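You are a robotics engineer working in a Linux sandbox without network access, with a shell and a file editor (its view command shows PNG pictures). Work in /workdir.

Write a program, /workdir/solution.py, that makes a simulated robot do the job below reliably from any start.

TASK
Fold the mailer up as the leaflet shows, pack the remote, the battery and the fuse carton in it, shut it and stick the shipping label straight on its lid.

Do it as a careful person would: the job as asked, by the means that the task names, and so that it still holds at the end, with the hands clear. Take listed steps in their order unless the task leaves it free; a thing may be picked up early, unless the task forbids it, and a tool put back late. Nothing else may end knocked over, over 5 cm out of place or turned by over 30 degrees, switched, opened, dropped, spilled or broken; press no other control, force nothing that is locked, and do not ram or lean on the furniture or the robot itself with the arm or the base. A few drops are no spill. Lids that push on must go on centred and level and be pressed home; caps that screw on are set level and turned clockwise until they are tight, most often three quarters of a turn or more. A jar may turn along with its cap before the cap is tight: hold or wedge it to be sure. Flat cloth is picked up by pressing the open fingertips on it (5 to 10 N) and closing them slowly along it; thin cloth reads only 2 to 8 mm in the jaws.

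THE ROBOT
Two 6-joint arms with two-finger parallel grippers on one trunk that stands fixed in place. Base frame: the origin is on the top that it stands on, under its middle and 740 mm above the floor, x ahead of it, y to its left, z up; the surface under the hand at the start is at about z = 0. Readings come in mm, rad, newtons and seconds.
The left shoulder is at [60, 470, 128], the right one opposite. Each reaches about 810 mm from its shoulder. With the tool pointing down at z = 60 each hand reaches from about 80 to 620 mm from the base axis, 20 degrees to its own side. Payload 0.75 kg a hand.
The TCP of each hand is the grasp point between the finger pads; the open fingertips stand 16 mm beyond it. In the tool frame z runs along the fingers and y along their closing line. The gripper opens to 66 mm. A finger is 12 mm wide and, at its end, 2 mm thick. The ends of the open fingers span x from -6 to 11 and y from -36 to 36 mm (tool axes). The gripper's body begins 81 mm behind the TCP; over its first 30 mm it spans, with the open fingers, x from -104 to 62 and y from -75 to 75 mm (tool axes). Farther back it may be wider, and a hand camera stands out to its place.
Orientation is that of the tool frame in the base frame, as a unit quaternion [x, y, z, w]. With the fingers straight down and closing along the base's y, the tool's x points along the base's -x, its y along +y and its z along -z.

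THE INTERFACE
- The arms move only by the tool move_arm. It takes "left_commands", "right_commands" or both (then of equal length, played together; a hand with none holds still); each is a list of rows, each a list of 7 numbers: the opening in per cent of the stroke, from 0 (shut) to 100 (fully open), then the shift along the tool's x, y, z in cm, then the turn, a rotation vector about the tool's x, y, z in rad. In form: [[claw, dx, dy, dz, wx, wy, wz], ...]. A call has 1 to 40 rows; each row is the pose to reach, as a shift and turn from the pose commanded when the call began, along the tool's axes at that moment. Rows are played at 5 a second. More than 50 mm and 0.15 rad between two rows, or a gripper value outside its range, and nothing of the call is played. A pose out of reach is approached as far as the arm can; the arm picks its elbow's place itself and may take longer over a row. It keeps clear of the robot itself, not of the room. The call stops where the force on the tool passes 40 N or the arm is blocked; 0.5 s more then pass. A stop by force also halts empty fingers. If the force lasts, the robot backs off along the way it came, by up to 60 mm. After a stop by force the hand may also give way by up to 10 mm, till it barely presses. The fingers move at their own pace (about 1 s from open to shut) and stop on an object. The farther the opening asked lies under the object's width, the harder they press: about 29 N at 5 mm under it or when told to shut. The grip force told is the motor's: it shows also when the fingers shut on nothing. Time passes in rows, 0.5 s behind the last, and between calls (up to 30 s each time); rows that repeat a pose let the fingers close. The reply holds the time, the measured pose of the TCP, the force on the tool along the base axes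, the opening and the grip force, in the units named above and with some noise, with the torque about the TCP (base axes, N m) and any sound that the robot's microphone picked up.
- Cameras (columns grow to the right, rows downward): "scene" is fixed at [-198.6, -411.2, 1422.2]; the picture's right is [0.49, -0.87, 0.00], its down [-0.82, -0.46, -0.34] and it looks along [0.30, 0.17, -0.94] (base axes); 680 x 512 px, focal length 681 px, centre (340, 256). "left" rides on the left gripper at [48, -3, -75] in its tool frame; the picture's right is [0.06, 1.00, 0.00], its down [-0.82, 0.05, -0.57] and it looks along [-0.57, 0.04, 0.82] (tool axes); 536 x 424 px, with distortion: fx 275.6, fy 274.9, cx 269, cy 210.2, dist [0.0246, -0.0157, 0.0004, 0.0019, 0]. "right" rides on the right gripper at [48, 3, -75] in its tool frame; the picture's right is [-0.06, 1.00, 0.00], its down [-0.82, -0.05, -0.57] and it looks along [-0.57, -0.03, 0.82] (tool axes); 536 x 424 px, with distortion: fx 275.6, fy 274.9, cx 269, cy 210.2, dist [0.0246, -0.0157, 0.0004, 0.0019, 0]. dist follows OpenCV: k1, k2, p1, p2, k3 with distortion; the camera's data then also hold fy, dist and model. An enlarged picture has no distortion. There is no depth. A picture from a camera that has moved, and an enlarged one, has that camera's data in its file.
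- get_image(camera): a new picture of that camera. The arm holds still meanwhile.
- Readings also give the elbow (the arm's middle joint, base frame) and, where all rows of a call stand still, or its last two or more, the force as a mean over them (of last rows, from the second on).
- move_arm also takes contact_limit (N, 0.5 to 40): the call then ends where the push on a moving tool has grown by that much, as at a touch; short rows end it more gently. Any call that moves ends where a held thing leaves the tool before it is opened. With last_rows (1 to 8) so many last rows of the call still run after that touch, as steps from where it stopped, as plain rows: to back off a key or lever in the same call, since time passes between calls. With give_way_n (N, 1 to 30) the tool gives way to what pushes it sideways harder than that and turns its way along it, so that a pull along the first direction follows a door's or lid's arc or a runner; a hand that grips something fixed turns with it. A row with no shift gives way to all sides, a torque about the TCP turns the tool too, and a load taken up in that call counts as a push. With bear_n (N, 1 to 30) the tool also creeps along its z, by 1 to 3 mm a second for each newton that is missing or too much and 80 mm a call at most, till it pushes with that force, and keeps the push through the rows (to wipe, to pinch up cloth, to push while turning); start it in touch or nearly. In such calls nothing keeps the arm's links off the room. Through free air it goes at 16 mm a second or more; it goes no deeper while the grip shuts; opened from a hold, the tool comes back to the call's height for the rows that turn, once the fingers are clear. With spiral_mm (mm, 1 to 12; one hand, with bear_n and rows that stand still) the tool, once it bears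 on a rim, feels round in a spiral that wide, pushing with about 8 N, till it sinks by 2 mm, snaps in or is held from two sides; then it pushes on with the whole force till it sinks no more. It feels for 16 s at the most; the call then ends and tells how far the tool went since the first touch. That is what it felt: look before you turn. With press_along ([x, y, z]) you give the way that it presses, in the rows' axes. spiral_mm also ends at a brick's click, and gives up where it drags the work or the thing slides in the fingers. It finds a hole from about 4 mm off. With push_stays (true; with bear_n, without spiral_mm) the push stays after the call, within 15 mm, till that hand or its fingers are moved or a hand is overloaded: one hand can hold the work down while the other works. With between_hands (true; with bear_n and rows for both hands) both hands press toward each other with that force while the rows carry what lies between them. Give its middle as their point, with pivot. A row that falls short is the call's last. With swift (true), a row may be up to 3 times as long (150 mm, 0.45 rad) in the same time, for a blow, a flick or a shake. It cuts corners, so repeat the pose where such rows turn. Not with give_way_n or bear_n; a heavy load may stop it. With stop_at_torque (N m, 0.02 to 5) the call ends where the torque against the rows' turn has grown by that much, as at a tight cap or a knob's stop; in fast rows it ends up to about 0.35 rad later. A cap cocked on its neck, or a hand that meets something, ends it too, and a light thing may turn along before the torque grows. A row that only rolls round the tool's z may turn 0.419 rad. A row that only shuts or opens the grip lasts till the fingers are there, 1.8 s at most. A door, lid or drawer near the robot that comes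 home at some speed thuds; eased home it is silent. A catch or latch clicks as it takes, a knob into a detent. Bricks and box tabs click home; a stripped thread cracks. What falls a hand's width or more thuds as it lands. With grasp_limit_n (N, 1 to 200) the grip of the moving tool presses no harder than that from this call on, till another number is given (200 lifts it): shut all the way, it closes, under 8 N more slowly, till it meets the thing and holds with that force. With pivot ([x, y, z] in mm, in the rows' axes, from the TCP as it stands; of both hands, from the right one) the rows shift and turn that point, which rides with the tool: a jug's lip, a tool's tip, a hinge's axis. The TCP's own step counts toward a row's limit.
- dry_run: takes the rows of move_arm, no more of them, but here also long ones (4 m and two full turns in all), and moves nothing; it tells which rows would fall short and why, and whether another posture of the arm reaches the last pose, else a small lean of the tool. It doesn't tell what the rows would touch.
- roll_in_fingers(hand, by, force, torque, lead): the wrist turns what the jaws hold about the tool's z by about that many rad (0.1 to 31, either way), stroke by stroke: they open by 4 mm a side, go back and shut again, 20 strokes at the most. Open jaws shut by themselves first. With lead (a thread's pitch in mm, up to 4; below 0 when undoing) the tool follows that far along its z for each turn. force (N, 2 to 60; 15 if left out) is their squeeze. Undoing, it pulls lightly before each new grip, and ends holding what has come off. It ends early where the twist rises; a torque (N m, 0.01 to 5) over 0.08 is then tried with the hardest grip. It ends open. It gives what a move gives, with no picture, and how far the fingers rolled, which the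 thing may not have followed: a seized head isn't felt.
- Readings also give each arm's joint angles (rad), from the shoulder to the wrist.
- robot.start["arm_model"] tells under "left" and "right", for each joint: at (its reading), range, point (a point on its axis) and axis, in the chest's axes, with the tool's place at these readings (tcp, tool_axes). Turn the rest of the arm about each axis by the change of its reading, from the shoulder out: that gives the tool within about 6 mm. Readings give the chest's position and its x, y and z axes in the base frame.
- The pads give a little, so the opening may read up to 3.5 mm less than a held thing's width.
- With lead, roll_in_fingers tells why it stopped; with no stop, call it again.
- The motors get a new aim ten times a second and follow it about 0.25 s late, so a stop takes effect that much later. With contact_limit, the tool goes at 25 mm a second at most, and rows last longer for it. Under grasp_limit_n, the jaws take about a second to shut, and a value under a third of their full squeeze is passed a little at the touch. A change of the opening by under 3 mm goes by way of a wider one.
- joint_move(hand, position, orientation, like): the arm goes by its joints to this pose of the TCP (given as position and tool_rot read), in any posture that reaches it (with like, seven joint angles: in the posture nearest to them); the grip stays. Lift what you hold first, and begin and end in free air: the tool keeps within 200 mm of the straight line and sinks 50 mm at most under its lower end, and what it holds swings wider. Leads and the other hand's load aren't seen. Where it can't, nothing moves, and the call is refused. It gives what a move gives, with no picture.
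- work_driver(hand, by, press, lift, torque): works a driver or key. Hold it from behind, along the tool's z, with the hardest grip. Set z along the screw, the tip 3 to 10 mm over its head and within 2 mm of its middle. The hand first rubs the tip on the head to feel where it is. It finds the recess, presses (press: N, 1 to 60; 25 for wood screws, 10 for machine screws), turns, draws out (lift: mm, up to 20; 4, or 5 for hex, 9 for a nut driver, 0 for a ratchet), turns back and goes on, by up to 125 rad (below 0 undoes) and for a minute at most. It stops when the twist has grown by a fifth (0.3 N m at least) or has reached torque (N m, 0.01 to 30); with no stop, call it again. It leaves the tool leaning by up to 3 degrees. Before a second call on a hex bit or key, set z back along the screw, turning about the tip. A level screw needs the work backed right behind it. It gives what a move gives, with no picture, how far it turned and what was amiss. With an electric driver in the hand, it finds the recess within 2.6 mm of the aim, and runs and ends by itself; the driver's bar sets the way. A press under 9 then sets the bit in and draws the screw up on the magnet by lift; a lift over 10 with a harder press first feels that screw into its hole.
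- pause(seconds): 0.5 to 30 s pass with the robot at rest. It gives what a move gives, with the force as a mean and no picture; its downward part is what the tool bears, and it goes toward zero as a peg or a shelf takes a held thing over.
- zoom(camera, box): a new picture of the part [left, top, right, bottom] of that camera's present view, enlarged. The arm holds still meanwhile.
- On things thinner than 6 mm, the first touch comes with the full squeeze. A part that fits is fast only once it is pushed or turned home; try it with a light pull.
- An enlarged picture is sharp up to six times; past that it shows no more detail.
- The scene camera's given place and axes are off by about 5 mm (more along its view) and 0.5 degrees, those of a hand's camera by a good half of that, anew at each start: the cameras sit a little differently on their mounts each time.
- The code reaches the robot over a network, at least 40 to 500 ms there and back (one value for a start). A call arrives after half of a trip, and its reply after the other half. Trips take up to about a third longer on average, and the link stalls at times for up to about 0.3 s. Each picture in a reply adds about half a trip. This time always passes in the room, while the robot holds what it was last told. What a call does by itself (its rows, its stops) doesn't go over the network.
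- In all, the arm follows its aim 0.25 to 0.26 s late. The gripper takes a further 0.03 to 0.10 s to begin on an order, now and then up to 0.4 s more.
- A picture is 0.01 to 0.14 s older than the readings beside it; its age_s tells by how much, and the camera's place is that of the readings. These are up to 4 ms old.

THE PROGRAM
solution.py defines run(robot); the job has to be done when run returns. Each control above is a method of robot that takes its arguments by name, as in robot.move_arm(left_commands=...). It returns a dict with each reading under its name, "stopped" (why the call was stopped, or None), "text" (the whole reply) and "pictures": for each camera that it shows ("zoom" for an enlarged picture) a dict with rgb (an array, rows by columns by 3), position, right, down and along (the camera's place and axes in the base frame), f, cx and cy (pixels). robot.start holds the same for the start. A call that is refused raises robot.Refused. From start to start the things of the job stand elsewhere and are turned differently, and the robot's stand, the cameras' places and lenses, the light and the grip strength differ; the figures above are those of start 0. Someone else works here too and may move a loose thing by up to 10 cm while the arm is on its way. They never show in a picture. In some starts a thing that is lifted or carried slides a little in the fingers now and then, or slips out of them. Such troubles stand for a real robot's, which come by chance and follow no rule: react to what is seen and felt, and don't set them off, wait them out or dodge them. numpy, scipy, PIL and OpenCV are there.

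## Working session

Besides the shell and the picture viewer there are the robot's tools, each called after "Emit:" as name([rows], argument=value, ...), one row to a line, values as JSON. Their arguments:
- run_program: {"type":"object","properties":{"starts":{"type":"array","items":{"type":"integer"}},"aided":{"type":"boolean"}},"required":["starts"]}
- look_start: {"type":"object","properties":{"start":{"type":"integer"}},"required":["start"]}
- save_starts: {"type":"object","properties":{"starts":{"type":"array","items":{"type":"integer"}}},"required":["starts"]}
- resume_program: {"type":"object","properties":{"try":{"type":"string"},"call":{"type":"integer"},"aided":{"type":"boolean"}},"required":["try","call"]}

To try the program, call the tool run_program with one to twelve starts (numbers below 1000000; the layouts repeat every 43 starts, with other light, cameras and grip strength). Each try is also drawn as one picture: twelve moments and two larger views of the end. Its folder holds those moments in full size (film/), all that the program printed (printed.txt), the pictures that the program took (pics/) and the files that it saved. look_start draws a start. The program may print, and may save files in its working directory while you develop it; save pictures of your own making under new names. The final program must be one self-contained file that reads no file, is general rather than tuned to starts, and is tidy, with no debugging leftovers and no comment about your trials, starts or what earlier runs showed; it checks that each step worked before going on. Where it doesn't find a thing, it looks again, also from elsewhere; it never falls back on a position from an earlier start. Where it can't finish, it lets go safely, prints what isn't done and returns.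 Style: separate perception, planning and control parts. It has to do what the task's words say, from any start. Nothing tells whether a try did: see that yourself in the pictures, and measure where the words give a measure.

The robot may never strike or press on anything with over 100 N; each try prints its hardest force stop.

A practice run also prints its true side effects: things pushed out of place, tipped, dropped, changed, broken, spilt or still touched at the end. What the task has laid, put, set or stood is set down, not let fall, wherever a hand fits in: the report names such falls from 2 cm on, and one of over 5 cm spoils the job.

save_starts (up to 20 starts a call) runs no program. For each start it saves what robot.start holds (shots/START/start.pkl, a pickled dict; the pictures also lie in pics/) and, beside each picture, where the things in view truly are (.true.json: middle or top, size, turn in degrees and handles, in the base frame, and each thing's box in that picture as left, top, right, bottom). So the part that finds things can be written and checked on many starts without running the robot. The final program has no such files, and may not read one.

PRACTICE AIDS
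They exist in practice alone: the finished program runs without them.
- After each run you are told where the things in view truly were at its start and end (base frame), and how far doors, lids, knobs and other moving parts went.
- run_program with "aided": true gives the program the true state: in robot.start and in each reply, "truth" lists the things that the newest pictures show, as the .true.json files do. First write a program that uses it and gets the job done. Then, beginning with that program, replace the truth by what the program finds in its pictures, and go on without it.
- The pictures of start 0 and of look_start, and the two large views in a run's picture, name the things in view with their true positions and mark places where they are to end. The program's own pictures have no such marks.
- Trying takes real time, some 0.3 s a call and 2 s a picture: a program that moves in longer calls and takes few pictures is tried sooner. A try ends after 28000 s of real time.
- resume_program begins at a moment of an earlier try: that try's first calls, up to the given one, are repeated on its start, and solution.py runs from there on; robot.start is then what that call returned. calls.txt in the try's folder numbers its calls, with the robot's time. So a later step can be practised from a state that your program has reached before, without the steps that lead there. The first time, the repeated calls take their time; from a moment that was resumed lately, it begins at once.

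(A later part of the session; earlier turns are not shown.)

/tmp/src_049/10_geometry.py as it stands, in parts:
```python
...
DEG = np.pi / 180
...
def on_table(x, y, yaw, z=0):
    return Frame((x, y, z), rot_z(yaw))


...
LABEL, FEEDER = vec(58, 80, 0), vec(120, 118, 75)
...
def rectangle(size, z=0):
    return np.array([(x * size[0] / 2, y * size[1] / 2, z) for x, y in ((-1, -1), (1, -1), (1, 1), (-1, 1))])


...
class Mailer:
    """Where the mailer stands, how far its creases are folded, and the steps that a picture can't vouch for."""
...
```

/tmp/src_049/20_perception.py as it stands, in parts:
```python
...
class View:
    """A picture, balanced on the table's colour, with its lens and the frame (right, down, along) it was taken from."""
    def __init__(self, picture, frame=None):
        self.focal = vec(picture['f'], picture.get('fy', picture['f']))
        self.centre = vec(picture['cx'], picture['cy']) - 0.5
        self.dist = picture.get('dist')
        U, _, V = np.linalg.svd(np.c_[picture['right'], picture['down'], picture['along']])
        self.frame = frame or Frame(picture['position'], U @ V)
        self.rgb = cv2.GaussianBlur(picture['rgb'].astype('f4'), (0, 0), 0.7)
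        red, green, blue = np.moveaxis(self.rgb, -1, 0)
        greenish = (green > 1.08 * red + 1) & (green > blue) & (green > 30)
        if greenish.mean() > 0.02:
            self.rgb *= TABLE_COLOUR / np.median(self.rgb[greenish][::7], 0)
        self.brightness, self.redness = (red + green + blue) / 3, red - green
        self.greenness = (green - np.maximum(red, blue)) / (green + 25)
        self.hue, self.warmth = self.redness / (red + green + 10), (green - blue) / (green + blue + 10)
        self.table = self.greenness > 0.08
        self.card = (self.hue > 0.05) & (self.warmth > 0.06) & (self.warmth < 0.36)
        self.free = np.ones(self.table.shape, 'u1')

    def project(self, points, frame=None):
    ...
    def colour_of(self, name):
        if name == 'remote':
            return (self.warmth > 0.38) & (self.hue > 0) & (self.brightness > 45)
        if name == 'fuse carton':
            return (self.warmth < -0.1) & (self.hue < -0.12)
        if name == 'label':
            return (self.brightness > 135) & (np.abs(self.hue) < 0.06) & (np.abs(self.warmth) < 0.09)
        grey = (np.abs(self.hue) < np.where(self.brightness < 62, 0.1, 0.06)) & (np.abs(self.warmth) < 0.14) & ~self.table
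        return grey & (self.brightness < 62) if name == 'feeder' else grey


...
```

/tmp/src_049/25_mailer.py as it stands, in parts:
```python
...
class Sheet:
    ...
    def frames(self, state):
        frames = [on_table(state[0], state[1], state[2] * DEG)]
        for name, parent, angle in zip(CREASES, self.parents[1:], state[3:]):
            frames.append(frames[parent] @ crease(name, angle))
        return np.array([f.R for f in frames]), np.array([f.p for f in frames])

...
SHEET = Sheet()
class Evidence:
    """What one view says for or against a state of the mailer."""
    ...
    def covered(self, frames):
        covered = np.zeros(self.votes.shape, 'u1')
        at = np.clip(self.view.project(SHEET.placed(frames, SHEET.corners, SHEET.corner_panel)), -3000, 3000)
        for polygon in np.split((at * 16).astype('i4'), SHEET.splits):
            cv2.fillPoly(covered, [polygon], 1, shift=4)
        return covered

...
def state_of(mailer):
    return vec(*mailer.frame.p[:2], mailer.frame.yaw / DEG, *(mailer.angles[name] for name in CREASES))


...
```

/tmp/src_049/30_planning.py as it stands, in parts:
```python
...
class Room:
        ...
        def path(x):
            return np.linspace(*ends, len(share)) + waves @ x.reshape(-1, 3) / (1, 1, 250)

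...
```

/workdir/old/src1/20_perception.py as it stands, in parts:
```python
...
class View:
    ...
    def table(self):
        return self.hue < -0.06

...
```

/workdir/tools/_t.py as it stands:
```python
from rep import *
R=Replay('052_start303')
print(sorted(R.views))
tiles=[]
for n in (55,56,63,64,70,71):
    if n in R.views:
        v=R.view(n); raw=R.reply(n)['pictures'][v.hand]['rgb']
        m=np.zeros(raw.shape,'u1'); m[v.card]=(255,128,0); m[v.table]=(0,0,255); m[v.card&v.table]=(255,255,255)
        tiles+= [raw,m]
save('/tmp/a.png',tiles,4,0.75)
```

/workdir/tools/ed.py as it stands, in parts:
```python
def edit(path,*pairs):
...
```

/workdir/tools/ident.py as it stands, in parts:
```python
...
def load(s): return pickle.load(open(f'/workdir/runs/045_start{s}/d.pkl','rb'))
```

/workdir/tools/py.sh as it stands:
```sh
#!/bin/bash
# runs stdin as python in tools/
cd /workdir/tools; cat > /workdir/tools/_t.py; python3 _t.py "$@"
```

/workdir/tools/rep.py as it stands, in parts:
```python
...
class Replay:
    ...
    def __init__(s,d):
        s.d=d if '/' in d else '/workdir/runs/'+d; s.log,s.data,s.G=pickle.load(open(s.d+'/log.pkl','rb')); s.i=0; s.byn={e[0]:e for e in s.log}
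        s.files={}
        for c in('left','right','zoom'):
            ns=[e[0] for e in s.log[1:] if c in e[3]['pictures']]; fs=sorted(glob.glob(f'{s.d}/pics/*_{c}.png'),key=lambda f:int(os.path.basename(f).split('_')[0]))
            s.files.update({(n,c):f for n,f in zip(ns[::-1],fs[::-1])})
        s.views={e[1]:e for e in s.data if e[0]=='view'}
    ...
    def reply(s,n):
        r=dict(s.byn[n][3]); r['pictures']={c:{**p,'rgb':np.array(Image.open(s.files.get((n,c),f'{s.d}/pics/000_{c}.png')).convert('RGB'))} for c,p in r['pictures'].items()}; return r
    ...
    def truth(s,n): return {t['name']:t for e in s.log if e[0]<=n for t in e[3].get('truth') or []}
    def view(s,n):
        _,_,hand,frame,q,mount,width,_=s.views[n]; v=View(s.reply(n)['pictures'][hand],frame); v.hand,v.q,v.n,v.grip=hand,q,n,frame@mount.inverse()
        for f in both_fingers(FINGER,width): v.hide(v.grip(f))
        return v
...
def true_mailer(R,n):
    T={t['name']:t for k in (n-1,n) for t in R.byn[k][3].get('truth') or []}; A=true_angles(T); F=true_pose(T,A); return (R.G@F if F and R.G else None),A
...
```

View /tmp/a.png

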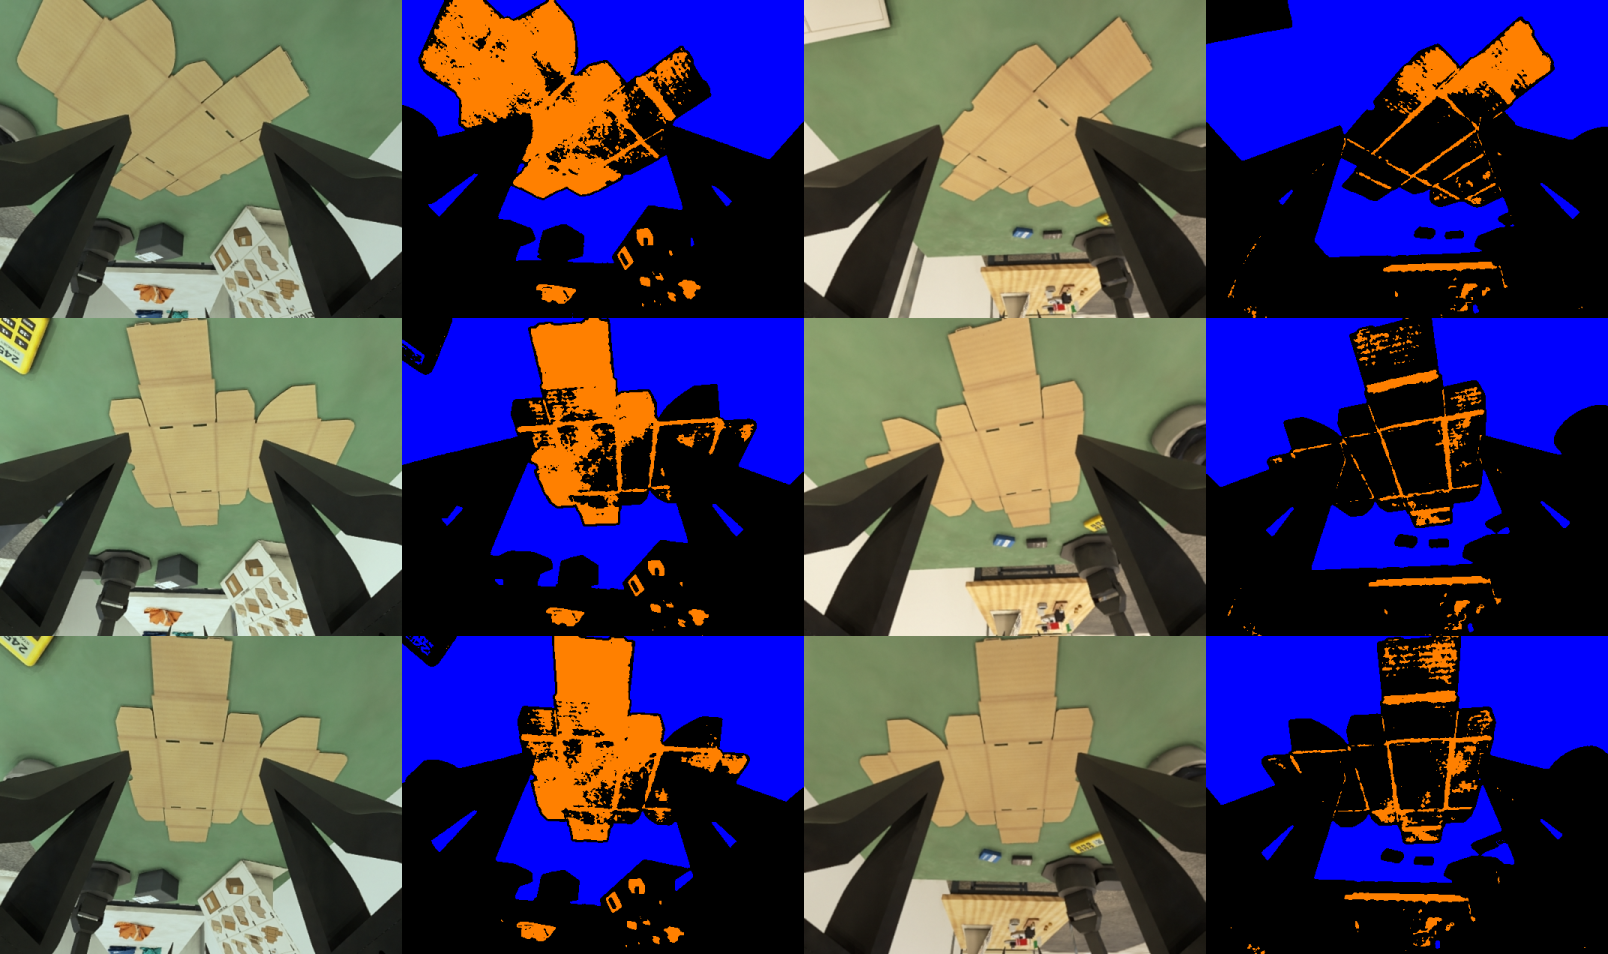

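```bash
cd /workdir && sed -n 110,334p src/20_perception.py
```

```text
    return on_table(*best[1:]), best[0]


def search_blank(view):
    grid = map_grid(0)[::2, ::2]
    return search(1.0 * view.from_above(view.card, grid) - view.from_above(view.table, grid), grid, BLANK, np.arange(0, 360, 4))


def closed(mask, size):
    return cv2.morphologyEx(mask.astype('u1'), cv2.MORPH_CLOSE, cv2.getStructuringElement(cv2.MORPH_ELLIPSE, (size, size))) > 0


# The things whose colours speak against a place being this item's.
NOT_ON = {'remote': ['fuse carton'], 'battery': ['remote', 'fuse carton'], 'fuse carton': ['remote', 'feeder']}


def search_item(views, name, handicap):
    """The place that shows the item's colour in most views, and at whose foot none of them shows the table."""
    foot, grid = map(map_grid, (3, ITEMS[name][2] - 2))
    odds, gap, least = (1.5, 3, 0.6) if name == 'battery' else (0.6, 9, 0.5)  # the battery is as black as the robot
    hits = misses = 0
    for view in views:
        weight, own = view.steepness(grid) ** 4 * ~map_discs(BASES, 100) * ~map_discs([MAST], 48), view.colour_of(name)
        foreign = np.any([view.table, view.card, *map(view.colour_of, NOT_ON[name])], 0) & ~own
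        empty = view.from_above(foreign, grid) | view.from_above(view.table & ~own, foot)
        hits += weight * (view.from_above(own, grid) & ~empty)
        misses += weight * empty
    score = np.where(closed(hits > misses * odds, gap), 1, -1.0 * (misses > 0))
    frame, match = search(score, grid, rectangle(ITEMS[name] - 3), np.arange(0, 180, 5), handicap)
    return on_table(*frame.p[:2], frame.yaw) if match > least else None


def search_label(views, handicap):
    """The white patch of the label's size that shows best in any one view, turned so that the feeder is on its +y side."""
    def best_in(view):
        white = closed(view.from_above(view.colour_of('label'), grid), 7)
        score = np.where(white, 1, -1.0 * view.from_above(view.free, grid))
        return search(score, grid, rectangle(LABEL - 3), np.arange(0, 180, 5), handicap)

    grid = map_grid(FEEDER[2])
    frame, match = max(map(best_in, views), key=lambda found: found[1])
    bare = np.any([view.from_above(view.table, grid) for view in views], 0)
    return min((frame, frame @ HALF_TURN), key=lambda turned: bare[map_area(feeder_outline(turned))].mean()) if match > 0.77 else None


def search_thing(views, name, near=None, not_at=()):
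    """An item's or the label's rough frame, or None. Places near the given one are preferred."""
    handicap = 1.0 * (map_discs(BASES, 115) | map_discs([MAST], 68) | map_discs([MAST, *not_at], 30))
    if near is not None:
        handicap += np.clip(np.linalg.norm((map_grid(0) - near)[..., :2], axis=-1) - 110, 0, 100) / 1000
    return search_label(views, handicap) if name == 'label' else search_item(views, name, handicap)


def edge_normals(view, points, directions, outward, frame=None):
    """Where edge points show in the picture, and the edge's outward normal there."""
    at = view.project(points, frame)
    t = view.project(points + directions, frame) - at
    normal = np.c_[t[:, 1], -t[:, 0]] / np.maximum(np.linalg.norm(t, axis=1), 1e-9)[:, None]
    return at, normal * np.sign(((view.project(points + outward, frame) - at) * normal).sum(1))[:, None]


def peaks(strength, offsets):
    """Each row's highest value and its place, found between the samples."""
    i = np.clip(strength.argmax(1), 1, len(offsets) - 2)
    a, b, c = (strength[np.arange(len(i)), i + k] for k in (-1, 0, 1))
    fine = np.clip((c - a) / np.maximum(2 * (2 * b - a - c), 1e-6), -0.5, 0.5)
    return b, offsets[i] + fine * (offsets[1] - offsets[0])


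class Slab:
    """A flat thing's outline and thickness, and what in a view is above zero on it and below zero around it."""

    def __init__(self, outline, thickness, contrast, step):
        self.points, self.directions = along_edges(outline, step)
        self.thickness, self.contrast = thickness, contrast

    def edges(self, view, frame, reach, camera=None):
        """Points of the silhouette, where an edge shows near each, and that edge's normal."""
        points, directions, up = frame(self.points), self.directions @ frame.R.T, frame.R[:, 2]
        outward = np.cross(directions, up)
        points += np.outer((((camera or view.frame).p - points) * outward).sum(1) < 0, up * self.thickness)
        at, normal = edge_normals(view, points, directions, outward, camera)
        offsets = np.arange(-reach - 3, reach + 3.1, 0.5)
        level = view.sample(self.contrast(view), at[:, None] + offsets[None, :, None] * normal[:, None])
        drop = np.where((level[:, :-12] > 3) & (level[:, 12:] < -3), level[:, 5:-7] - level[:, 7:-5], 0)
        strength, offset = peaks(np.nan_to_num(drop), offsets[6:-6])
        found = strength > 2
        return points[found], (at + offset[:, None] * normal)[found], normal[found]

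    def fit(self, view, frame, reaches):
        """Moves the frame in its plane till the outline lies on the picture's edges. None if too little of it does."""
        def moved(x):
            return frame @ on_table(x[0], x[1], x[2] / 100)

        def misfit(x):
            return ((view.project(moved(x)(frame.local(points))) - seen) * normal).sum(1)

        for reach in reaches:
            points, seen, normal = self.edges(view, frame, reach)
            if len(points) < 20:
                return None
            fit = least_squares(misfit, np.zeros(3), loss='cauchy', f_scale=reach / 5)
            frame = moved(fit.x)
        return frame if (np.abs(fit.fun) < 2.5).sum() > 0.4 * len(self.points) else None


SLABS = {name: Slab(rectangle(size), size[2], lambda view: 9 - 160 * view.greenness, 2) for name, size in ITEMS.items()}
SLABS['blank'] = Slab(np.c_[BLANK, np.zeros(len(BLANK))], CARD, lambda view: view.redness, 5)
SLABS['label'] = Slab(rectangle(LABEL), 0, lambda view: cv2.morphologyEx(view.rgb[..., 2].copy(), cv2.MORPH_CLOSE, np.ones((5, 5))) - 115, 2)


def find_blank(view):
    frame, match = search_blank(view)
    return SLABS['blank'].fit(view, frame, (8, 4, 3)) if match > 0.35 else None


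def find_thing(view, name, near):
    rough = search_thing([view], name, near)
    return rough and SLABS[name].fit(view, rough, (14, 7, 4))


def find_in_box(views, mailer, name):
    """An item's rough frame in the mailer's frame, if it lies in the open box."""
    for view, panel in product(views, list(PANELS)[1:]):
        view.hide((mailer.frame @ panel_frame(panel, mailer.angles))(PANEL_RIMS[panel]), 1)
    found = search_thing(views, name, mailer.frame.p)
    found = found and mailer.frame.inverse() @ found
    return found if found and (np.abs(found.p[:2]) < (85, 55)).all() else None


def locate_camera(view, mailer, trust=0.02):
    """The camera's true frame, from the flat mailer's outline, and the weights of that frame's errors."""
    def moved(x):
        return Frame(view.frame.p + x[:3], rot(x[3:] / 300) @ view.frame.R)

    def misfit(x):
        return np.r_[((view.project(points, moved(x)) - seen) * normal).sum(1), x * trust]

    x = np.zeros(6)
    for reach in (40, 25, 15, 8, 4, 3):
        points, seen, normal = SLABS['blank'].edges(view, mailer, reach, moved(x))
        if len(points) < 60:
            return None
        fit = least_squares(misfit, x, loss='cauchy', f_scale=max(reach / 6, 0.6), x_scale=10, max_nfev=12)
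        x = fit.x
    if np.median(np.abs(fit.fun)) > 0.6:
        return None
    spread = np.linalg.inv(fit.jac.T @ fit.jac) + np.eye(6) * 0.3 ** 2
    return moved(x), np.linalg.cholesky(np.linalg.inv(spread)).T


def finger_outline(opening):
    """The edges of both fingers that the hand's camera sees against the ground, in the hand's frame."""
    points, directions, outward = [], [], []
    for s in (1, -1):
        for start, ahead, out, steps in (((-5, 0, 0), (1, 0, 0), (0, -1, 1), np.arange(2, 8.1, 0.5)),
                                         ((-5, 0, 0), (-0.36, 0.114, -1), (-1, -1, 0), np.arange(2, 25, 2)),
                                         ((5, 1.5, 0), (0.27, 0.45, -1), (1, 0, 0), np.arange(2, 25, 2))):
            mirror = vec(1, s, 1)
            points += [(vec(*start) + (0, opening / 2, 0) + vec(*ahead) * k) * mirror for k in steps]
            directions += [vec(*ahead) * mirror] * len(steps)
            outward += [vec(*out) * mirror] * len(steps)
    return np.array(points), np.array(directions), np.array(outward)


def fit_mount(views, mount, opening):
    """The camera's frame in its hand's frame, from where the dark fingers show."""
    brightest = np.log(np.max([view.rgb[..., :2].sum(-1) for view in views], 0) + 30)
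    points, directions, outward = finger_outline(opening)
    for reach in (28, 14, 6, 3):
        at, normal = edge_normals(views[0], points, directions, outward, mount)
        offsets = np.arange(-reach - 1, reach + 1.1, 0.5)
        level = views[0].sample(brightest if reach > 6 else np.exp(brightest), at[:, None] + offsets[None, :, None] * normal[:, None])
        _, offset = peaks(np.nan_to_num(level[:, 4:] - level[:, :-4]), offsets[2:-2])

        def misfit(x):
            return ((views[0].project(points, mount.shifted(x)) - at) * normal).sum(1) - offset

        mount = mount.shifted(least_squares(misfit, np.zeros(3), loss='soft_l1', f_scale=reach / 6).x)
    return mount


class ArmModel:
    """Where a hand truly is for the angles that its motors read."""
    SPREAD = vec(15, 15, 15, 50, 40, 50, 6, 6, 6, 5, 5, 3, 5, 5, 5, 5)

    def __init__(self, hand, errors=np.zeros(16)):
        self.hand, self.errors = hand, errors
        tilt = rot(vec(*errors[9:11], 0) / 1000)
        self.stand = Frame(errors[6:9] + SHOULDER[hand] - tilt @ SHOULDER[hand], tilt)
        self.camera_turn = Frame(R=rot(errors[13:16] / 1000))

    def offsets(self, q):
        out = UPPER_ARM * np.sin(q[1] + CRANK) + FOREARM * np.sin(q[1] + q[2])
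        sag = vec(0, self.errors[11] * (out - 400) / 100, 0, 0, self.errors[12] * np.sin(q[1] + q[2] + q[4]), 0)
        return (self.errors[:6] + sag) / 1000

    def frame(self, q):
        return self.stand @ forward(self.hand, q + self.offsets(q)) @ Frame(TIP)

    def angles(self, frame):
        q = inverse(self.hand, self.stand.inverse() @ frame @ Frame(-TIP), least_bend=0.22)
        return q - self.offsets(q - self.offsets(q))


def fit_arms(rounds, mounts):
    """Both arms' errors, and the mailer's shift in the last round, that explain where the cameras were found to be."""
    def unpack(x):
        shifts = [on_table(dx, dy, turn / 1000) for dx, dy, turn in x[32:].reshape(-1, 3)]
        return {'left': ArmModel('left', x[:16]), 'right': ArmModel('right', x[16:32])}, shifts

    def misfit(x):
        models, shifts = unpack(x)
        rows = [x / np.r_[ArmModel.SPREAD, ArmModel.SPREAD, [25] * 3 * len(rounds)]]
        for sightings, shift in zip(rounds, shifts):
            for hand, q, found, weights in sightings:
                expected, found = models[hand].frame(q) @ models[hand].camera_turn @ mounts[hand], shift @ found
                rows.append(weights @ np.r_[expected.p - found.p, 300 * cv2.Rodrigues(expected.R @ found.R.T)[0].ravel()])
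        return np.concatenate(rows)

    fit = least_squares(misfit, np.zeros(32 + 3 * len(rounds)), max_nfev=6, x_scale=100)
    models, shifts = unpack(least_squares(misfit, fit.x, loss='soft_l1', f_scale=3, max_nfev=4).x)
    return models, shifts[-1]
```

```bash
cd /workdir && cat > tools/colours.py <<'E'
from rep import *
seen=set(); out=[]
for d in sorted(glob.glob('/workdir/runs/0[345]*'),reverse=True):
    st=d.split('start')[1]
    if st in seen or not os.path.exists(d+'/log.pkl'): continue
    try: R=Replay(d)
    except Exception as e: continue
    ms=[e for e in R.data if e[0]=='mailer']
    if not ms or 4 not in R.views: continue
    e=ms[0]
    try:
        F,A=true_mailer(R,e[1][-1])
        if F is None: continue
        row=[]
        for n in e[1]:
            v=R.view(n); raw=R.reply(n)['pictures'][v.hand]['rgb']; m=Mailer(F)
            cov=Evidence(v).covered(SHEET.frames(state_of(m)))
            c=cv2.erode(cov*v.free,np.ones((9,9)))>0
            t=(cv2.dilate(cov,np.ones((61,61)))>0)&~(cv2.dilate(cov,np.ones((15,15)))>0)&(v.free>0)&v.table
            row.append((np.percentile(v.hue[c],[5,50]),np.percentile(v.warmth[c],[5,50,95]),np.percentile(v.greenness[c],[95]),np.median(v.brightness[c]),np.median(raw[t],0),np.median(raw[c],0)))
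        seen.add(st); out.append((st,row))
    except Exception as ex: print(d,ex)
out.sort(key=lambda o:min(r[0][1] for r in o[1]))
for st,row in out:
    print(f'{st:>4}',' | '.join(f'hue {r[0][0]:.3f} {r[0][1]:.3f} w {r[1][0]:.2f} {r[1][1]:.2f} {r[1][2]:.2f} br {r[3]:.0f} tab {r[4].astype(int)} card {r[5].astype(int)}' for r in row))
E
cd tools && python3 colours.py
```

```text
 303 hue 0.046 0.053 w 0.16 0.17 0.17 br 115 tab [103 133  97] card [176 161 107] | hue 0.038 0.047 w 0.16 0.17 0.17 br 111 tab [126 143 101] card [210 172 109]
 320 hue 0.074 0.080 w 0.16 0.17 0.17 br 114 tab [108 140 111] card [192 165 120] | hue 0.091 0.096 w 0.15 0.16 0.17 br 118 tab [ 93 124  97] card [174 149 108]
 289 hue 0.087 0.091 w 0.16 0.16 0.17 br 112 tab [100 124  97] card [177 144 103] | hue 0.080 0.084 w 0.15 0.16 0.17 br 113 tab [ 95 123 100] card [169 145 108]
 333 hue 0.082 0.087 w 0.16 0.17 0.17 br 113 tab [104 124  91] card [184 145  98] | hue 0.091 0.095 w 0.16 0.17 0.17 br 119 tab [ 82 105  82] card [153 128  91]
 317 hue 0.084 0.088 w 0.16 0.17 0.18 br 120 tab [ 84 110  88] card [158 135  98] | hue 0.088 0.091 w 0.16 0.17 0.18 br 120 tab [ 96 117  91] card [181 144 101]
 249 hue 0.089 0.094 w 0.16 0.17 0.18 br 113 tab [ 82 101  76] card [148 119  81] | hue 0.085 0.089 w 0.16 0.17 0.18 br 116 tab [ 87 101  74] card [159 121  80]
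 293 hue 0.085 0.089 w 0.16 0.16 0.17 br 119 tab [111 128  96] card [202 153 105] | hue 0.087 0.091 w 0.15 0.16 0.17 br 118 tab [103 122  92] card [192 150 103]
 235 hue 0.086 0.091 w 0.16 0.17 0.17 br 113 tab [ 95 113  85] card [171 133  92] | hue 0.085 0.089 w 0.16 0.17 0.18 br 116 tab [ 89 101  73] card [164 123  80]
 327 hue 0.086 0.090 w 0.16 0.17 0.18 br 117 tab [ 89 109  76] card [163 131  83] | hue 0.085 0.089 w 0.17 0.17 0.18 br 117 tab [ 92 113  79] card [170 137  86]
 296 hue 0.087 0.091 w 0.16 0.17 0.18 br 116 tab [ 88 105  78] card [161 126  85] | hue 0.093 0.098 w 0.16 0.17 0.18 br 118 tab [72 88 63] card [135 107  69]
 301 hue 0.090 0.095 w 0.16 0.17 0.18 br 118 tab [78 96 72] card [147 117  78] | hue 0.088 0.092 w 0.17 0.18 0.18 br 116 tab [82 95 69] card [150 113  73]
 290 hue 0.096 0.101 w 0.17 0.18 0.19 br 119 tab [61 73 52] card [116  89  58] | hue 0.088 0.092 w 0.16 0.17 0.18 br 118 tab [ 88 106  74] card [163 129  81]
 323 hue 0.088 0.092 w 0.16 0.16 0.17 br 116 tab [ 97 130 102] card [180 154 112] | hue 0.098 0.102 w 0.16 0.17 0.18 br 126 tab [74 93 71] card [147 118  81]
 318 hue 0.093 0.097 w 0.16 0.17 0.18 br 115 tab [80 97 73] card [146 115  79] | hue 0.088 0.092 w 0.16 0.17 0.18 br 118 tab [80 95 71] card [150 117  79]
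 308 hue 0.095 0.100 w 0.17 0.18 0.19 br 118 tab [67 78 53] card [126  95  58] | hue 0.088 0.092 w 0.16 0.17 0.18 br 119 tab [78 94 67] card [146 113  73]
 286 hue 0.089 0.093 w 0.16 0.17 0.18 br 119 tab [79 95 67] card [147 115  72] | hue 0.091 0.095 w 0.16 0.17 0.18 br 124 tab [74 94 68] card [142 117  76]
 300 hue 0.090 0.094 w 0.16 0.17 0.17 br 114 tab [ 93 114  86] card [171 135  93] | hue 0.090 0.094 w 0.16 0.17 0.18 br 123 tab [ 95 115  85] card [183 144  96]
 277 hue 0.091 0.095 w 0.16 0.17 0.17 br 116 tab [ 97 122  96] card [176 143 103] | hue 0.097 0.101 w 0.15 0.16 0.16 br 120 tab [ 90 119  94] card [170 143 105]
 265 hue 0.091 0.095 w 0.16 0.17 0.18 br 119 tab [74 94 73] card [142 116  81] | hue 0.093 0.097 w 0.16 0.17 0.18 br 118 tab [76 89 64] card [142 107  69]
 288 hue 0.092 0.096 w 0.16 0.17 0.18 br 119 tab [76 95 76] card [143 116  85] | hue 0.095 0.099 w 0.16 0.16 0.17 br 127 tab [ 79 101  83] card [155 130  96]
 299 hue 0.091 0.096 w 0.16 0.17 0.18 br 118 tab [80 98 73] card [145 115  77] | hue 0.093 0.098 w 0.16 0.17 0.18 br 118 tab [ 84 102  74] card [152 121  79]
 334 hue 0.093 0.097 w 0.16 0.17 0.18 br 116 tab [ 77 102  79] card [143 122  86] | hue 0.093 0.097 w 0.16 0.17 0.18 br 116 tab [ 78 100  78] card [145 120  85]
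 306 hue 0.096 0.102 w 0.16 0.17 0.18 br 117 tab [64 82 67] card [118  96  70] | hue 0.093 0.098 w 0.16 0.17 0.18 br 117 tab [75 96 80] card [138 112  83]
 285 hue 0.096 0.101 w 0.16 0.17 0.18 br 119 tab [67 88 68] card [127 106  74] | hue 0.094 0.098 w 0.15 0.16 0.17 br 118 tab [ 88 112  86] card [165 134  95]
 294 hue 0.094 0.098 w 0.16 0.17 0.18 br 120 tab [75 95 71] card [143 116  79] | hue 0.095 0.099 w 0.16 0.17 0.17 br 120 tab [77 94 69] card [147 116  77]
 313 hue 0.094 0.099 w 0.16 0.17 0.18 br 118 tab [73 93 68] card [138 113  75] | hue 0.094 0.098 w 0.16 0.17 0.18 br 122 tab [ 82 106  80] card [159 131  89]
```

```bash
cd /workdir && tools/py.sh <<'E'
from rep import *
out={}
for d in glob.glob('/workdir/runs/*')+glob.glob('/workdir/shots/*'):
    st=d.split('start')[-1].split('/')[-1]
    if st in out: continue
    row=[]
    for c in ('scene','left','right'):
        f=f'{d}/pics/000_{c}.png'
        if not os.path.exists(f): row=None; break
        p=json.load(open(f[:-4]+'.json')); p['rgb']=np.array(Image.open(f).convert('RGB'))
        try: v=View(p)
        except Exception as e: print(p.keys(),e); raise
        m=(v.hue>-0.02)&(v.warmth>.13)&(v.warmth<.2)&(v.brightness>85)
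        tb=cv2.findNonZero(cv2.erode(v.table.astype('u1'),np.ones((9,9))))
        if tb is None: row.append(np.nan); continue
        m&=cv2.fillConvexPoly(0*v.free,cv2.convexHull(tb),1)>0
        m=cv2.erode(m.astype('u1'),np.ones((5,5)))>0
        row.append(np.percentile(v.hue[m],25) if m.sum()>1000 else np.nan)
    if row: out[st]=row
print(len(out))
for st,row in sorted(out.items(),key=lambda o:np.nanmin(o[1]))[:16]: print(st,' '.join(f'{x:.3f}' for x in row))
R=Replay('052_start303')
for n in (4,5,8,9,11,12,14,15,17,18,22,24):
    v=R.view(n); y=cv2.erode(((v.warmth>.38)&(v.brightness>45)).astype('u1'),np.ones((3,3)))>0
    t=R.truth(n)['shipping label']; F=R.G@on_table(*t['centre'][:2],t['yaw']*DEG,75)
    at=v.project(F(rectangle(LABEL-10))); m=cv2.fillConvexPoly(0*v.free,at.astype('i4'),1)*v.free>0
    print(n,y.sum(), y.sum()>20 and np.percentile(v.hue[y],[5,50])*100, m.sum(), m.sum()>20 and (np.percentile(v.brightness[m],[25,50,90]),np.percentile(v.rgb[...,2][m],[50,90]),np.median(v.hue[m]).round(3),np.median(v.warmth[m]).round(3)))
E
```

```text
116
303 0.058 0.054 0.090
188 0.075 0.095 nan
264 0.081 0.102 0.110
49 0.082 0.088 0.097
89 0.093 0.083 0.096
48 0.100 nan 0.083
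7 0.084 0.083 0.085
13 0.083 0.092 0.096
177 0.096 nan 0.084
58 0.085 0.103 0.093
172 0.085 0.095 0.099
209 0.097 nan 0.086
82 0.094 0.086 nan
198 0.092 0.087 0.096
18 0.092 0.087 nan
38 0.087 0.090 0.103
4 1407 [1.6 2.4] 0 False
5 0 False 1760 (array([165.8, 200.1, 209.8]), array([203.8, 215.3]), np.float32(-0.016), np.float32(-0.007))
8 39 [8.3 9.4] 0 False
9 229 [3.1 6. ] 0 False
11 356 [1.1 3.5] 198 (array([ 31.1,  65.8, 158.3]), array([ 65.6, 165.3]), np.float32(-0.028), np.float32(0.012))
12 141 [1.9 5.1] 0 False
14 1383 [0.9 2.4] 175 (array([110.3, 150. , 153.4]), array([151.4, 156.2]), np.float32(-0.026), np.float32(0.007))
15 253 [3.  6.8] 0 False
17 428 [1.  3.1] 0 False
18 152 [1.9 5.6] 0 False
22 2465 [1.5 2.1] 0 False
24 5481 [2.  3.5] 0 False
```

```bash
cd /workdir && tools/py.sh <<'E'
from ed import edit
edit('src/20_perception.py',
("self.card = (self.hue > 0.05) & (self.warmth > 0.06) & (self.warmth < 0.36)",
 "self.card = (self.hue > np.where(self.brightness > 90, 0.01, 0.05)) & (self.warmth > 0.06) & (self.warmth < 0.36)"),
("(self.warmth > 0.38) & (self.hue > 0) &","(self.warmth > 0.38) & (self.hue > -0.04) &"),
("(self.brightness > 135) &","(self.brightness > 130) &"))
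E
cd tools; (python3 fitm.py 052_start303 > /tmp/o1 2>&1; python3 fitm.py 052_start301 -q >> /tmp/o1 2>&1) & python3 fitm.py 052_start320 -q > /tmp/o2 2>&1; wait; cut -c1-60,200- /tmp/o1 | head -5; sed 's/d(.*|/|/' /tmp/o1; echo; sed 's/d(.*|/|/' /tmp/o2; grep doubt ../runs/052*/out.txt | cut -c1-250
```

```text
55 (355,-41,45.4) d(-4,-2,0.6) B4 L-7 oR3 wL-5 | ERR 0.1 0.6
63 (300,56,-82.1) d(4,-0,0.9) T3 | ERR -0.2 -0.4 -0.2  [5.2s
67 (300,56,-82.0) d(-1,-0,-0.1)  | ERR -0.4 -0.7 -0.2  [4.5s
70 (300,56,-82.0) d(-1,-0,-0.2) rL-3 | ERR -0.2 -0.6 -0.2  [
57 (404,-33,43.1) d(88,49,97.1) B-3 L22 T-67 oR120 rR5 iR-18
55 (355,-41,45.4) | ERR 0.1 0.6 -0.1 B4 L-7 [2.4s 0.002]
63 (300,56,-82.1) | ERR -0.2 -0.4 -0.2  [5.2s 0.002]
67 (300,56,-82.0) | ERR -0.4 -0.7 -0.2  [4.5s 0.002]
70 (300,56,-82.0) | ERR -0.2 -0.6 -0.2  [5.1s 0.002]
57 (404,-33,43.1) | ERR 83.8 32.0 39.5 L22 T-67 oR120 beR24 feR-24 wL5 [37.6s 0.159]
352 (284,27,-92.0) | ERR 0.2 -0.3 -0.0 wR5 wL11 [3.8s 0.008]
361 (284,27,-92.0) | ERR -0.2 -0.2 -0.1 wL24 [1.5s 0.011]
390 (287,29,-90.7) | ERR -0.4 -0.1 -0.1 wR4 wL26 [1.6s 0.012]
401 (287,28,-90.7) | ERR -1.0 -0.6 -0.2 wR4 wL32 [1.5s 0.013]

341 (286,2,-102.0) | ERR 0.1 0.1 -0.0 F7 [1.6s 0.014]
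350 (286,2,-102.0) | ERR 0.3 -0.3 -0.0 wR-8 [3.0s 0.007]
376 (284,2,-102.4) | ERR 0.5 -0.2 0.0 wR4 [1.6s 0.009]
387 (284,3,-102.4) | ERR 0.4 -0.1 -0.1 wR6 [1.6s 0.010]
../runs/052_start301/out.txt:  #58 125s (404,-41,40.9) d(94,45,94.9) F-3 B-7 L4 T23 oR112 rR9 iR-26 beR-32 feR-15 wR-5 rL-6 iL-18 beL9 feL-14 wL3 ERR(84,25,37.3) B-7 T23 oR112 rR9 iR-26 beR-32 feR-15 beL9 doubt0.17
../runs/052_start303/out.txt:  #64 142s (301,56,-81.9) d(4,0,1.1) F95 B106 L103 T53 oR62 rR-3 iR178 feR-4 wR-25 oL-1 beL1 feL11 wL-23 ERR(-0,0,-0.1) F95 B106 oR62 iR178 feL11 doubt0.70
../runs/052_start303/out.txt:  #68 175s (303,56,-81.2) d(-1,2,0.7) F3 B101 L124 T-3 oR59 iR112 beR5 feR112 wR123 beL1 wL24 ERR(-0,2,0.6) B101 oR59 rR70 iR112 beR5 feR112 doubt0.53
../runs/052_start303/out.txt:  #71 175s (302,56,-81.5) d(-0,2,0.3) F4 B100 L99 T24 oR60 rR66 iR115 beR1 feR109 wR-21 beL-3 feL-2 wL-15 ERR(0,2,0.3) B100 oR60 rR66 iR115 feR108 doubt0.56
../runs/052_start308/out.txt:  #290 634s (238,75,-103.8) d(0,-1,-0.1)  doubt0.03
../runs/052_start308/out.txt:  #301 663s (238,75,-103.9) d(-0,-0,-0.1) wR89 doubt0.03
../runs/052_start308/out.txt:  #406 934s (271,43,-90.9) d(0,0,0.1) F89 L75 T96 doubt0.03
../runs/052_start308/out.txt:  #415 955s (270,45,-90.9) d(-1,-0,0.1) L97 T76 wR75 ERR(-1,-1,0.1) wR-14 doubt0.03
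../runs/052_start308/out.txt:  #441 1013s (269,43,-91.4) d(2,-2,-0.5) T71 ERR(-0,-0,-0.0) wR-13 doubt0.04
../runs/052_start308/out.txt:  #452 1052s (269,42,-91.4) d(0,0,-0.0) T66 wR87 doubt0.04
../runs/052_start333/out.txt:  #236 588s (273,-36,-100.3) d(1,0,0.1) B90 wL93 doubt0.04
../runs/052_start333/out.txt:  #247 621s (273,-35,-100.4) d(-1,-0,-0.1) wR89 doubt0.04
../runs/052_start333/out.txt:  #256 646s (273,-35,-100.4) d(0,-0,0.1) B83 L-20 doubt0.03
```

```bash
cd /workdir && cat src/40_control.py; cat runs/052_start323/out.txt | cut -c1-170 | awk 'NR<24 || /pack/ || /saw/ || /left the/ || /END/'
```

```text
# ======================================================================
# Control
# ======================================================================
class Blocked(Exception):
    """A force, or the end of their reach, stopped the hands."""


class CannotGoOn(Exception):
    """The job can't be finished."""


def sag(q):
    """How far the arm's own weight draws its joints from their commands."""
    upper, fore, bend = q[1] + CRANK, q[1] + q[2], q[4]
    hand = rot_y(fore) @ rot_z(q[3]) @ rot_y(bend)
    return vec(0, 15 * np.sin(upper) + 11.7 * np.sin(fore) + 1.6 * hand[0, 2], 7.5 * np.sin(fore) + 1.8 * hand[0, 2],
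               -8.3 * np.sin(fore) * hand[1, 2], -5 * hand[2, 0], 0) / 1000


class Arm:
    """Turns true hand frames into commands, allowing for the joints' errors, friction and give."""
    PLAY = vec(2.8, 16, 9.2, 3.3, 4, 3.3) / 1000
    STIFFNESS = vec(170, 270, 320, 65, 200, 50) * 1000
    ENDS = vec(-3.03, -1.79, 0.05, -3.03, -1.81, -3.03), vec(3.03, 1.21, 3.08, 3.03, 2.18, 3.03)

    def __init__(self, hand, reply):
        self.hand, self.model = hand, ArmModel(hand)
        self.read(reply)
        self.mount = self.told_mount = (self.tcp @ Frame(TIP)).inverse() @ View(reply['pictures'][hand]).frame
        self.sent, self.adrift = self.tcp, True
        self.aim = Way(self.frame, min(self.width, STROKE))
        self.wanted, self.lean, self.bias = self.q, np.zeros(6), np.zeros(6)

    def read(self, reply):
        self.tcp = Frame(reply[self.hand + '_position'], Rotation.from_quat(reply[self.hand + '_tool_rot']).as_matrix())
        self.q = inverse(self.hand, self.tcp)
        self.width, self.joints = reply[self.hand + '_width'], reply[self.hand + '_joint angles']

    @property
    def frame(self):
        return self.model.frame(self.q)

    def command(self, way):
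        q = self.model.angles(way.frame)
        give = np.zeros(6)
        if way.push.any():
            here = forward(self.hand, q)(TIP)
            levers = np.array([forward(self.hand, q + d)(TIP) - here for d in np.eye(6) * 1e-4]) / 1e-4
            give = levers @ way.push / self.STIFFNESS
        pressing_in_place = way.push.any() and np.allclose(q, self.wanted, atol=1e-6)
        self.lean = np.clip(self.lean + (q - self.wanted) / 0.0015, -1, 1) * (not pressing_in_place)
        self.wanted = q
        return forward(self.hand, np.clip(q + self.lean * self.PLAY + give - sag(q) - self.bias, *self.ENDS))

    def camera(self, q):
        return self.model.frame(q) @ self.model.camera_turn @ self.mount

    def by_joints(self, ways, room):
        """The same ways with others between them, so that each joint turns evenly."""
        route = [self.aim]
        for goal in ways:
            ends = route[-1].frame, goal.frame
            a, b = map(self.model.angles, ends)
            count = int(np.abs(b - a).max() / 0.14) + 2
            for q, z in zip(np.linspace(a, b, count)[1:-1], np.linspace(ends[0].p[2], ends[1].p[2], count)[1:-1]):
                frame = self.model.frame(q)
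                route.append(room.cleared(Way(frame.shifted(UP * max(z - frame.p[2], 0)), goal.opening)))
            route.append(goal)
        return route[1:]

    def rest(self):
        """The command that leaves the joints where they are, with no pull against their friction."""
        self.lean = np.zeros(6)
        return self.command(self.aim)

    def rows(self, commands):
        steps = [(self.sent.inverse() @ w.frame, np.clip(w.opening / STROKE, 0, 1) * 100) for w in commands]
        return [[float(x) for x in (claw, *step.p / 10, *rot_vector(step.R))] for step, claw in steps]


ROW_LIMITS = vec(49, 0.146)


def step_size(a, b, limits):
    step = a.frame.inverse() @ b.frame
    return max(vec(np.linalg.norm(step.p), np.linalg.norm(rot_vector(step.R))) / limits)


def rows_between(last, goal, limits):
    return max(1, int(np.ceil(max(step_size(last[hand], goal[hand], limits) for hand in HANDS) - 0.02)))


class Rig:
    """Both arms, the cameras and the microphone."""

    def __init__(self, robot):
        self.robot, self.clicks, self.room = robot, 0, Room()
        self.arms = {hand: Arm(hand, robot.start) for hand in HANDS}
        self.scene = View(robot.start['pictures']['scene'])

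    def __getitem__(self, hand):
        return self.arms[hand]

    def commands(self, ways, speed, turn):
        """Each hand's commanded frame and opening, row by row."""
        rows, legs = [], max(map(len, ways.values()), default=1)
        for i in range(legs):
            last = {hand: self[hand].aim for hand in HANDS}
            goal = {hand: ways[hand][i] if i < len(ways.get(hand, ())) else last[hand] for hand in HANDS}
            count = rows_between(last, goal, (speed / 5, turn / 5))
            eased = [count - 0.45, count - 0.13] if i == legs - 1 and rows_between(last, goal, (9, 0.04)) > count else []
            for k in vec(*range(1, count), *eased, count) / count:
                rows.append({})
                for hand, arm in self.arms.items():
                    a, b = last[hand], goal[hand]
                    arm.aim = Way(a.frame.toward(b.frame, k), b.opening, a.push + (b.push - a.push) * k)
                    rows[-1][hand] = Way(arm.command(arm.aim) if hand in ways else arm.rest(), b.opening)
        return rows

    def within_limits(self, rows):
        """The row last sent and these, with others between them where a step is longer than the robot takes."""
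        fine = [{hand: Way(self[hand].sent, 0) for hand in HANDS}]
        for row in rows:
            last, parts = fine[-1], rows_between(fine[-1], row, ROW_LIMITS)
            fine += [{hand: Way(last[hand].frame.toward(w.frame, (i + 1) / parts), w.opening) for hand, w in row.items()}
                     for i in range(parts)]
        return fine

    def anchor(self, arm):
        """Rows count from the last command, which isn't told at the start or after a call has ended early. This sets it anew."""
        with suppress(self.robot.Refused):
            reply = self.robot.joint_move(hand=arm.hand, position=arm.sent.p.tolist(), like=arm.joints,
                                          orientation=Rotation.from_matrix(arm.sent.R).as_quat().tolist())
            arm.read(reply)
            arm.adrift = bool(reply['stopped'])

    def play(self, rows):
        """Plays the rows. Where a call ends early for a harmless reason, the next one takes up from there."""
        while rows:
            for arm in self.arms.values():
                if arm.adrift:
                    self.anchor(arm)
            rows = self.within_limits(rows)
            reply = self.robot.move_arm(**{hand + '_commands': self[hand].rows([row[hand] for row in rows[1:41]]) for hand in HANDS})
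            self.clicks += (reply.get('heard') or '').count('click')
            let_go = re.search(r'stopped in row (\d+).*left the tool', reply['text'])
            short = re.findall(r'(left|right) hand out of reach.*?row (\d+).*?short by ([\d.]+) mm and ([\d.]+) rad', reply['text'])
            played = max(1, int(let_go[1]) - 1) if let_go else int(short[0][1]) if short else min(40, len(rows) - 1)
            missed = {hand: max(vec(float(shift), float(turn)) / ROW_LIMITS) for hand, _, shift, turn in short}
            for hand, arm in self.arms.items():
                arm.read(reply)
                before, last = rows[played - 1][hand], rows[played][hand]
                share = min(missed.get(hand, 0) / max(step_size(before, last, ROW_LIMITS), 1e-6), 1)
                arm.sent = arm.tcp if reply['stopped'] else last.frame.toward(before.frame, share)
                arm.adrift |= bool(reply['stopped'] or short)
            if (reply['stopped'] and not let_go) or max(missed.values(), default=0) > 0.45:
                for arm in self.arms.values():
                    arm.wanted, arm.aim = arm.q, Way(arm.frame, arm.aim.opening)
                raise Blocked(reply['stopped'] or 'a pose is out of reach')
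            rows = rows[played + 1:]

    def move(self, ways, speed=160, turn=0.68, learn=0, wait=0, by_joints=False, till_clicks=np.inf, within=np.inf):
        """Takes the hands through their ways together, at mm and rad a second; learns that share of the final error."""
        if self.clicks >= till_clicks:
            return
        if by_joints:
            ways = {hand: self[hand].by_joints(some, self.room) for hand, some in ways.items()}
        if len(ways) == 1:
            self.make_way(*ways, *ways.values())
        self.play(self.commands(ways, speed, turn))
        for arm in map(self.arms.get, ways):
            if np.linalg.norm(arm.frame.p - arm.aim.frame.p) > within:
                raise Blocked(f'the {arm.hand} hand missed its place')
            if not arm.aim.push.any():
                arm.bias += learn * np.clip(arm.q - arm.wanted, -0.015, 0.015)
        if wait:
            self.play(self.commands({}, speed, turn) * int(wait * 5))

    def make_way(self, hand, ways):
        """Swings the other arm outward, if it stands by where this one has to go."""
        other = self[OTHER[hand]]
        if other.aim.frame.p[2] > 240 and arms_meet(hand, ways, other.aim):
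            shoulder = Frame(SHOULDER[other.hand])
            aside = other.aim.placed(shoulder @ on_table(0, 0, 0.8 * SIDE[hand]) @ shoulder.inverse())
            self.play(self.commands({other.hand: other.by_joints([near_shoulder(other.hand, aside, 270)], self.room)}, FAST, 0.73))

    def perform(self, moves, frame=Frame()):
        """Makes the moves and tells whether all were made. Blocked hands that have pushed on nothing yet go back as they came."""
        trail = [{hand: [self[hand].aim] for hand in HANDS}]
        try:
            for ways, how in moves:
                placed = {hand: [w.placed(frame) for w in some] for hand, some in ways.items()}
                self.move(placed, **how)
                trail.append(placed)
            return True
        except Blocked:
            if any(w.push.any() for ways in trail for some in ways.values() for w in some):
                self.let_go()
                return False
        for ways in reversed(trail):
            self.move({hand: some[::-1] for hand, some in ways.items()}, by_joints=True)
        return False

    def has_room(self, hand, ways):
        """Whether the robot would let a hand go through these ways, and a little nearer to its body still."""
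        arm = self[hand]
        route = arm.by_joints([near_shoulder(hand, ways[0], 220)], self.room)[::-2][::-1]
        route += [w.placed(Frame(4 * unit((SHOULDER[hand] - w.frame.p) * (1, 1, 0)))) for w in ways]
        rows = arm.rows([Way(forward(hand, arm.model.angles(w.frame)), w.opening) for w in route])
        return "robot's body" not in self.robot.dry_run(**{hand + '_commands': rows})['text']

    def swing(self, hand, *ways, learn=0):
        """Takes one hand through free air, if need be by a detour on which it can turn freely."""
        try:
            self.move({hand: ways}, FAST, 0.73, learn, by_joints=True)
        except Blocked:
            detour = [near_shoulder(hand, w, max(w.frame.p[2], 170)) for w in (self[hand].aim, ways[0])]
            self.move({hand: [*detour, *ways]}, FAST, 0.73, learn, by_joints=True)

    def let_go(self):
        """Both hands ease off, let go of any card and rise; one by one and away from their shoulders, if that is refused."""
        def rising(hand, out):
            here = Way(self[hand].frame, min(self[hand].width + 12, STROKE) * (self[hand].width > 1))
            clear = here.placed(Frame(out * unit((here.frame.p - SHOULDER[hand]) * (1, 1, 0)))).but(out)
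            return [clear] * 3 + [clear.but(max(170 - clear.frame.p[2], 0))]

        try:
            self.move({hand: rising(hand, 0) for hand in HANDS}, 80)
        except Blocked:
            for hand in HANDS:
                with suppress(Blocked):
                    self.move({hand: rising(hand, 20)}, 80)

    def look(self, hand):
        """A view from a hand's camera, with the frame that it truly has."""
        arm = self[hand]
        view = View(self.robot.get_image(camera=hand)['pictures'][hand])
        view.hand, view.q = hand, inverse(hand, view.frame @ arm.told_mount.inverse() @ Frame(-TIP))
        view.frame = arm.camera(view.q)
        if arm.mount is not arm.told_mount:
            self.hide_fingers(view)
        return view

    def hide_fingers(self, view):
        arm = self[view.hand]
        for finger in both_fingers(FINGER, arm.width):
            view.hide((view.frame @ arm.mount.inverse())(finger))

    def overview(self):
        """The scene camera's view of the table, enlarged."""
        at = self.scene.project(corners((-60, 700), (-600, 600), [0]))
        height, width = self.scene.free.shape
        box = [int(x) for x in (*np.maximum(at.min(0), 0), *np.minimum(at.max(0), (width, height)))]
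        return View(self.robot.zoom(camera='scene', box=box)['pictures']['zoom'], self.scene.frame)


calib 10 / 10 (287,46,-89.5) gauge (5,-2,-0.6)
survey rem err(-2,4,0.6) bat err(2,2,1.6) fus err(-0,-1,-0.4) lab err(-0,-1,-3.4)
@19 set_up
  slide to [285.  60. -83.]
  #22 saw fuse carton err(0,0,0.2)
  #24 saw fuse carton err(0,1,0.2)
  park fuse carton (121,277,-49.4)
   >> 37 ['stopped in row 10 (left hand): the force on the tool passed its limit at 40 N (the readings are from after the stop); the commanded pose is now the me']
  #44 76s (287,46,-89.4) d(14,0,-6.4) 
   >> 47 ['stopped in row 10 (left hand): the force on the tool passed its limit at 40 N (the readings are from after the stop); the commanded pose is now the me']
  #54 101s (287,46,-89.4) d(14,0,-6.4) 
   >> 57 ['stopped in row 10 (left hand): the force on the tool passed its limit at 40 N (the readings are from after the stop); the commanded pose is now the me']
  #64 125s (287,44,-89.3) d(16,0,-6.3) iR-3 iL-3
   >> 67 ['stopped in row 10 (left hand): the force on the tool passed its limit at 40 N (the readings are from after the stop); the commanded pose is now the me']
  #74 150s (288,45,-89.3) d(16,1,-6.3) 
   >> 77 ['stopped in row 9 (left hand): the force on the tool passed its limit at 40 N (the readings are from after the stop); the commanded pose is now the mea']
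  #84 176s (287,45,-89.3) d(16,1,-6.3) 
   >> 87 ['stopped in row 10 (left hand): the force on the tool passed its limit at 40 N (the readings are from after the stop); the commanded pose is now the me']
  #94 201s (288,44,-89.3) d(16,1,-6.3) 
  #102 226s (286,58,-83.6) d(2,1,-0.6) iL-7
calib 8 / 8 (287,58,-83.6) gauge (5,-2,-0.5)
@114 raise_front
  by right slack 8
@293 pack
  #305 saw remote err(-1,0,-0.0)
  #307 saw remote err(-1,1,0.1)
   >> 315 ['stopped in row 10 (left hand): the held thing left the tool; the commanded pose is now the measured one']
  #327 saw battery err(1,0,0.6)
  #329 saw battery err(-0,0,0.5)
  #346 saw fuse carton err(1,1,0.0)
  #348 saw fuse carton err(1,1,-0.0)
  #397 saw label err(-1,-2,0.4)
END 1014s real 2188s F88 B85 L97 T82 oR90 rR94 iR85 beR90 feR90 wR89 oL90 rL95 iL85 beL90 feL90 wL94 | rem[-52  -1  11] -4 t0 bat[57  0 11] -180 t0 fus[ 4  1 11] 0 t0 shi
```

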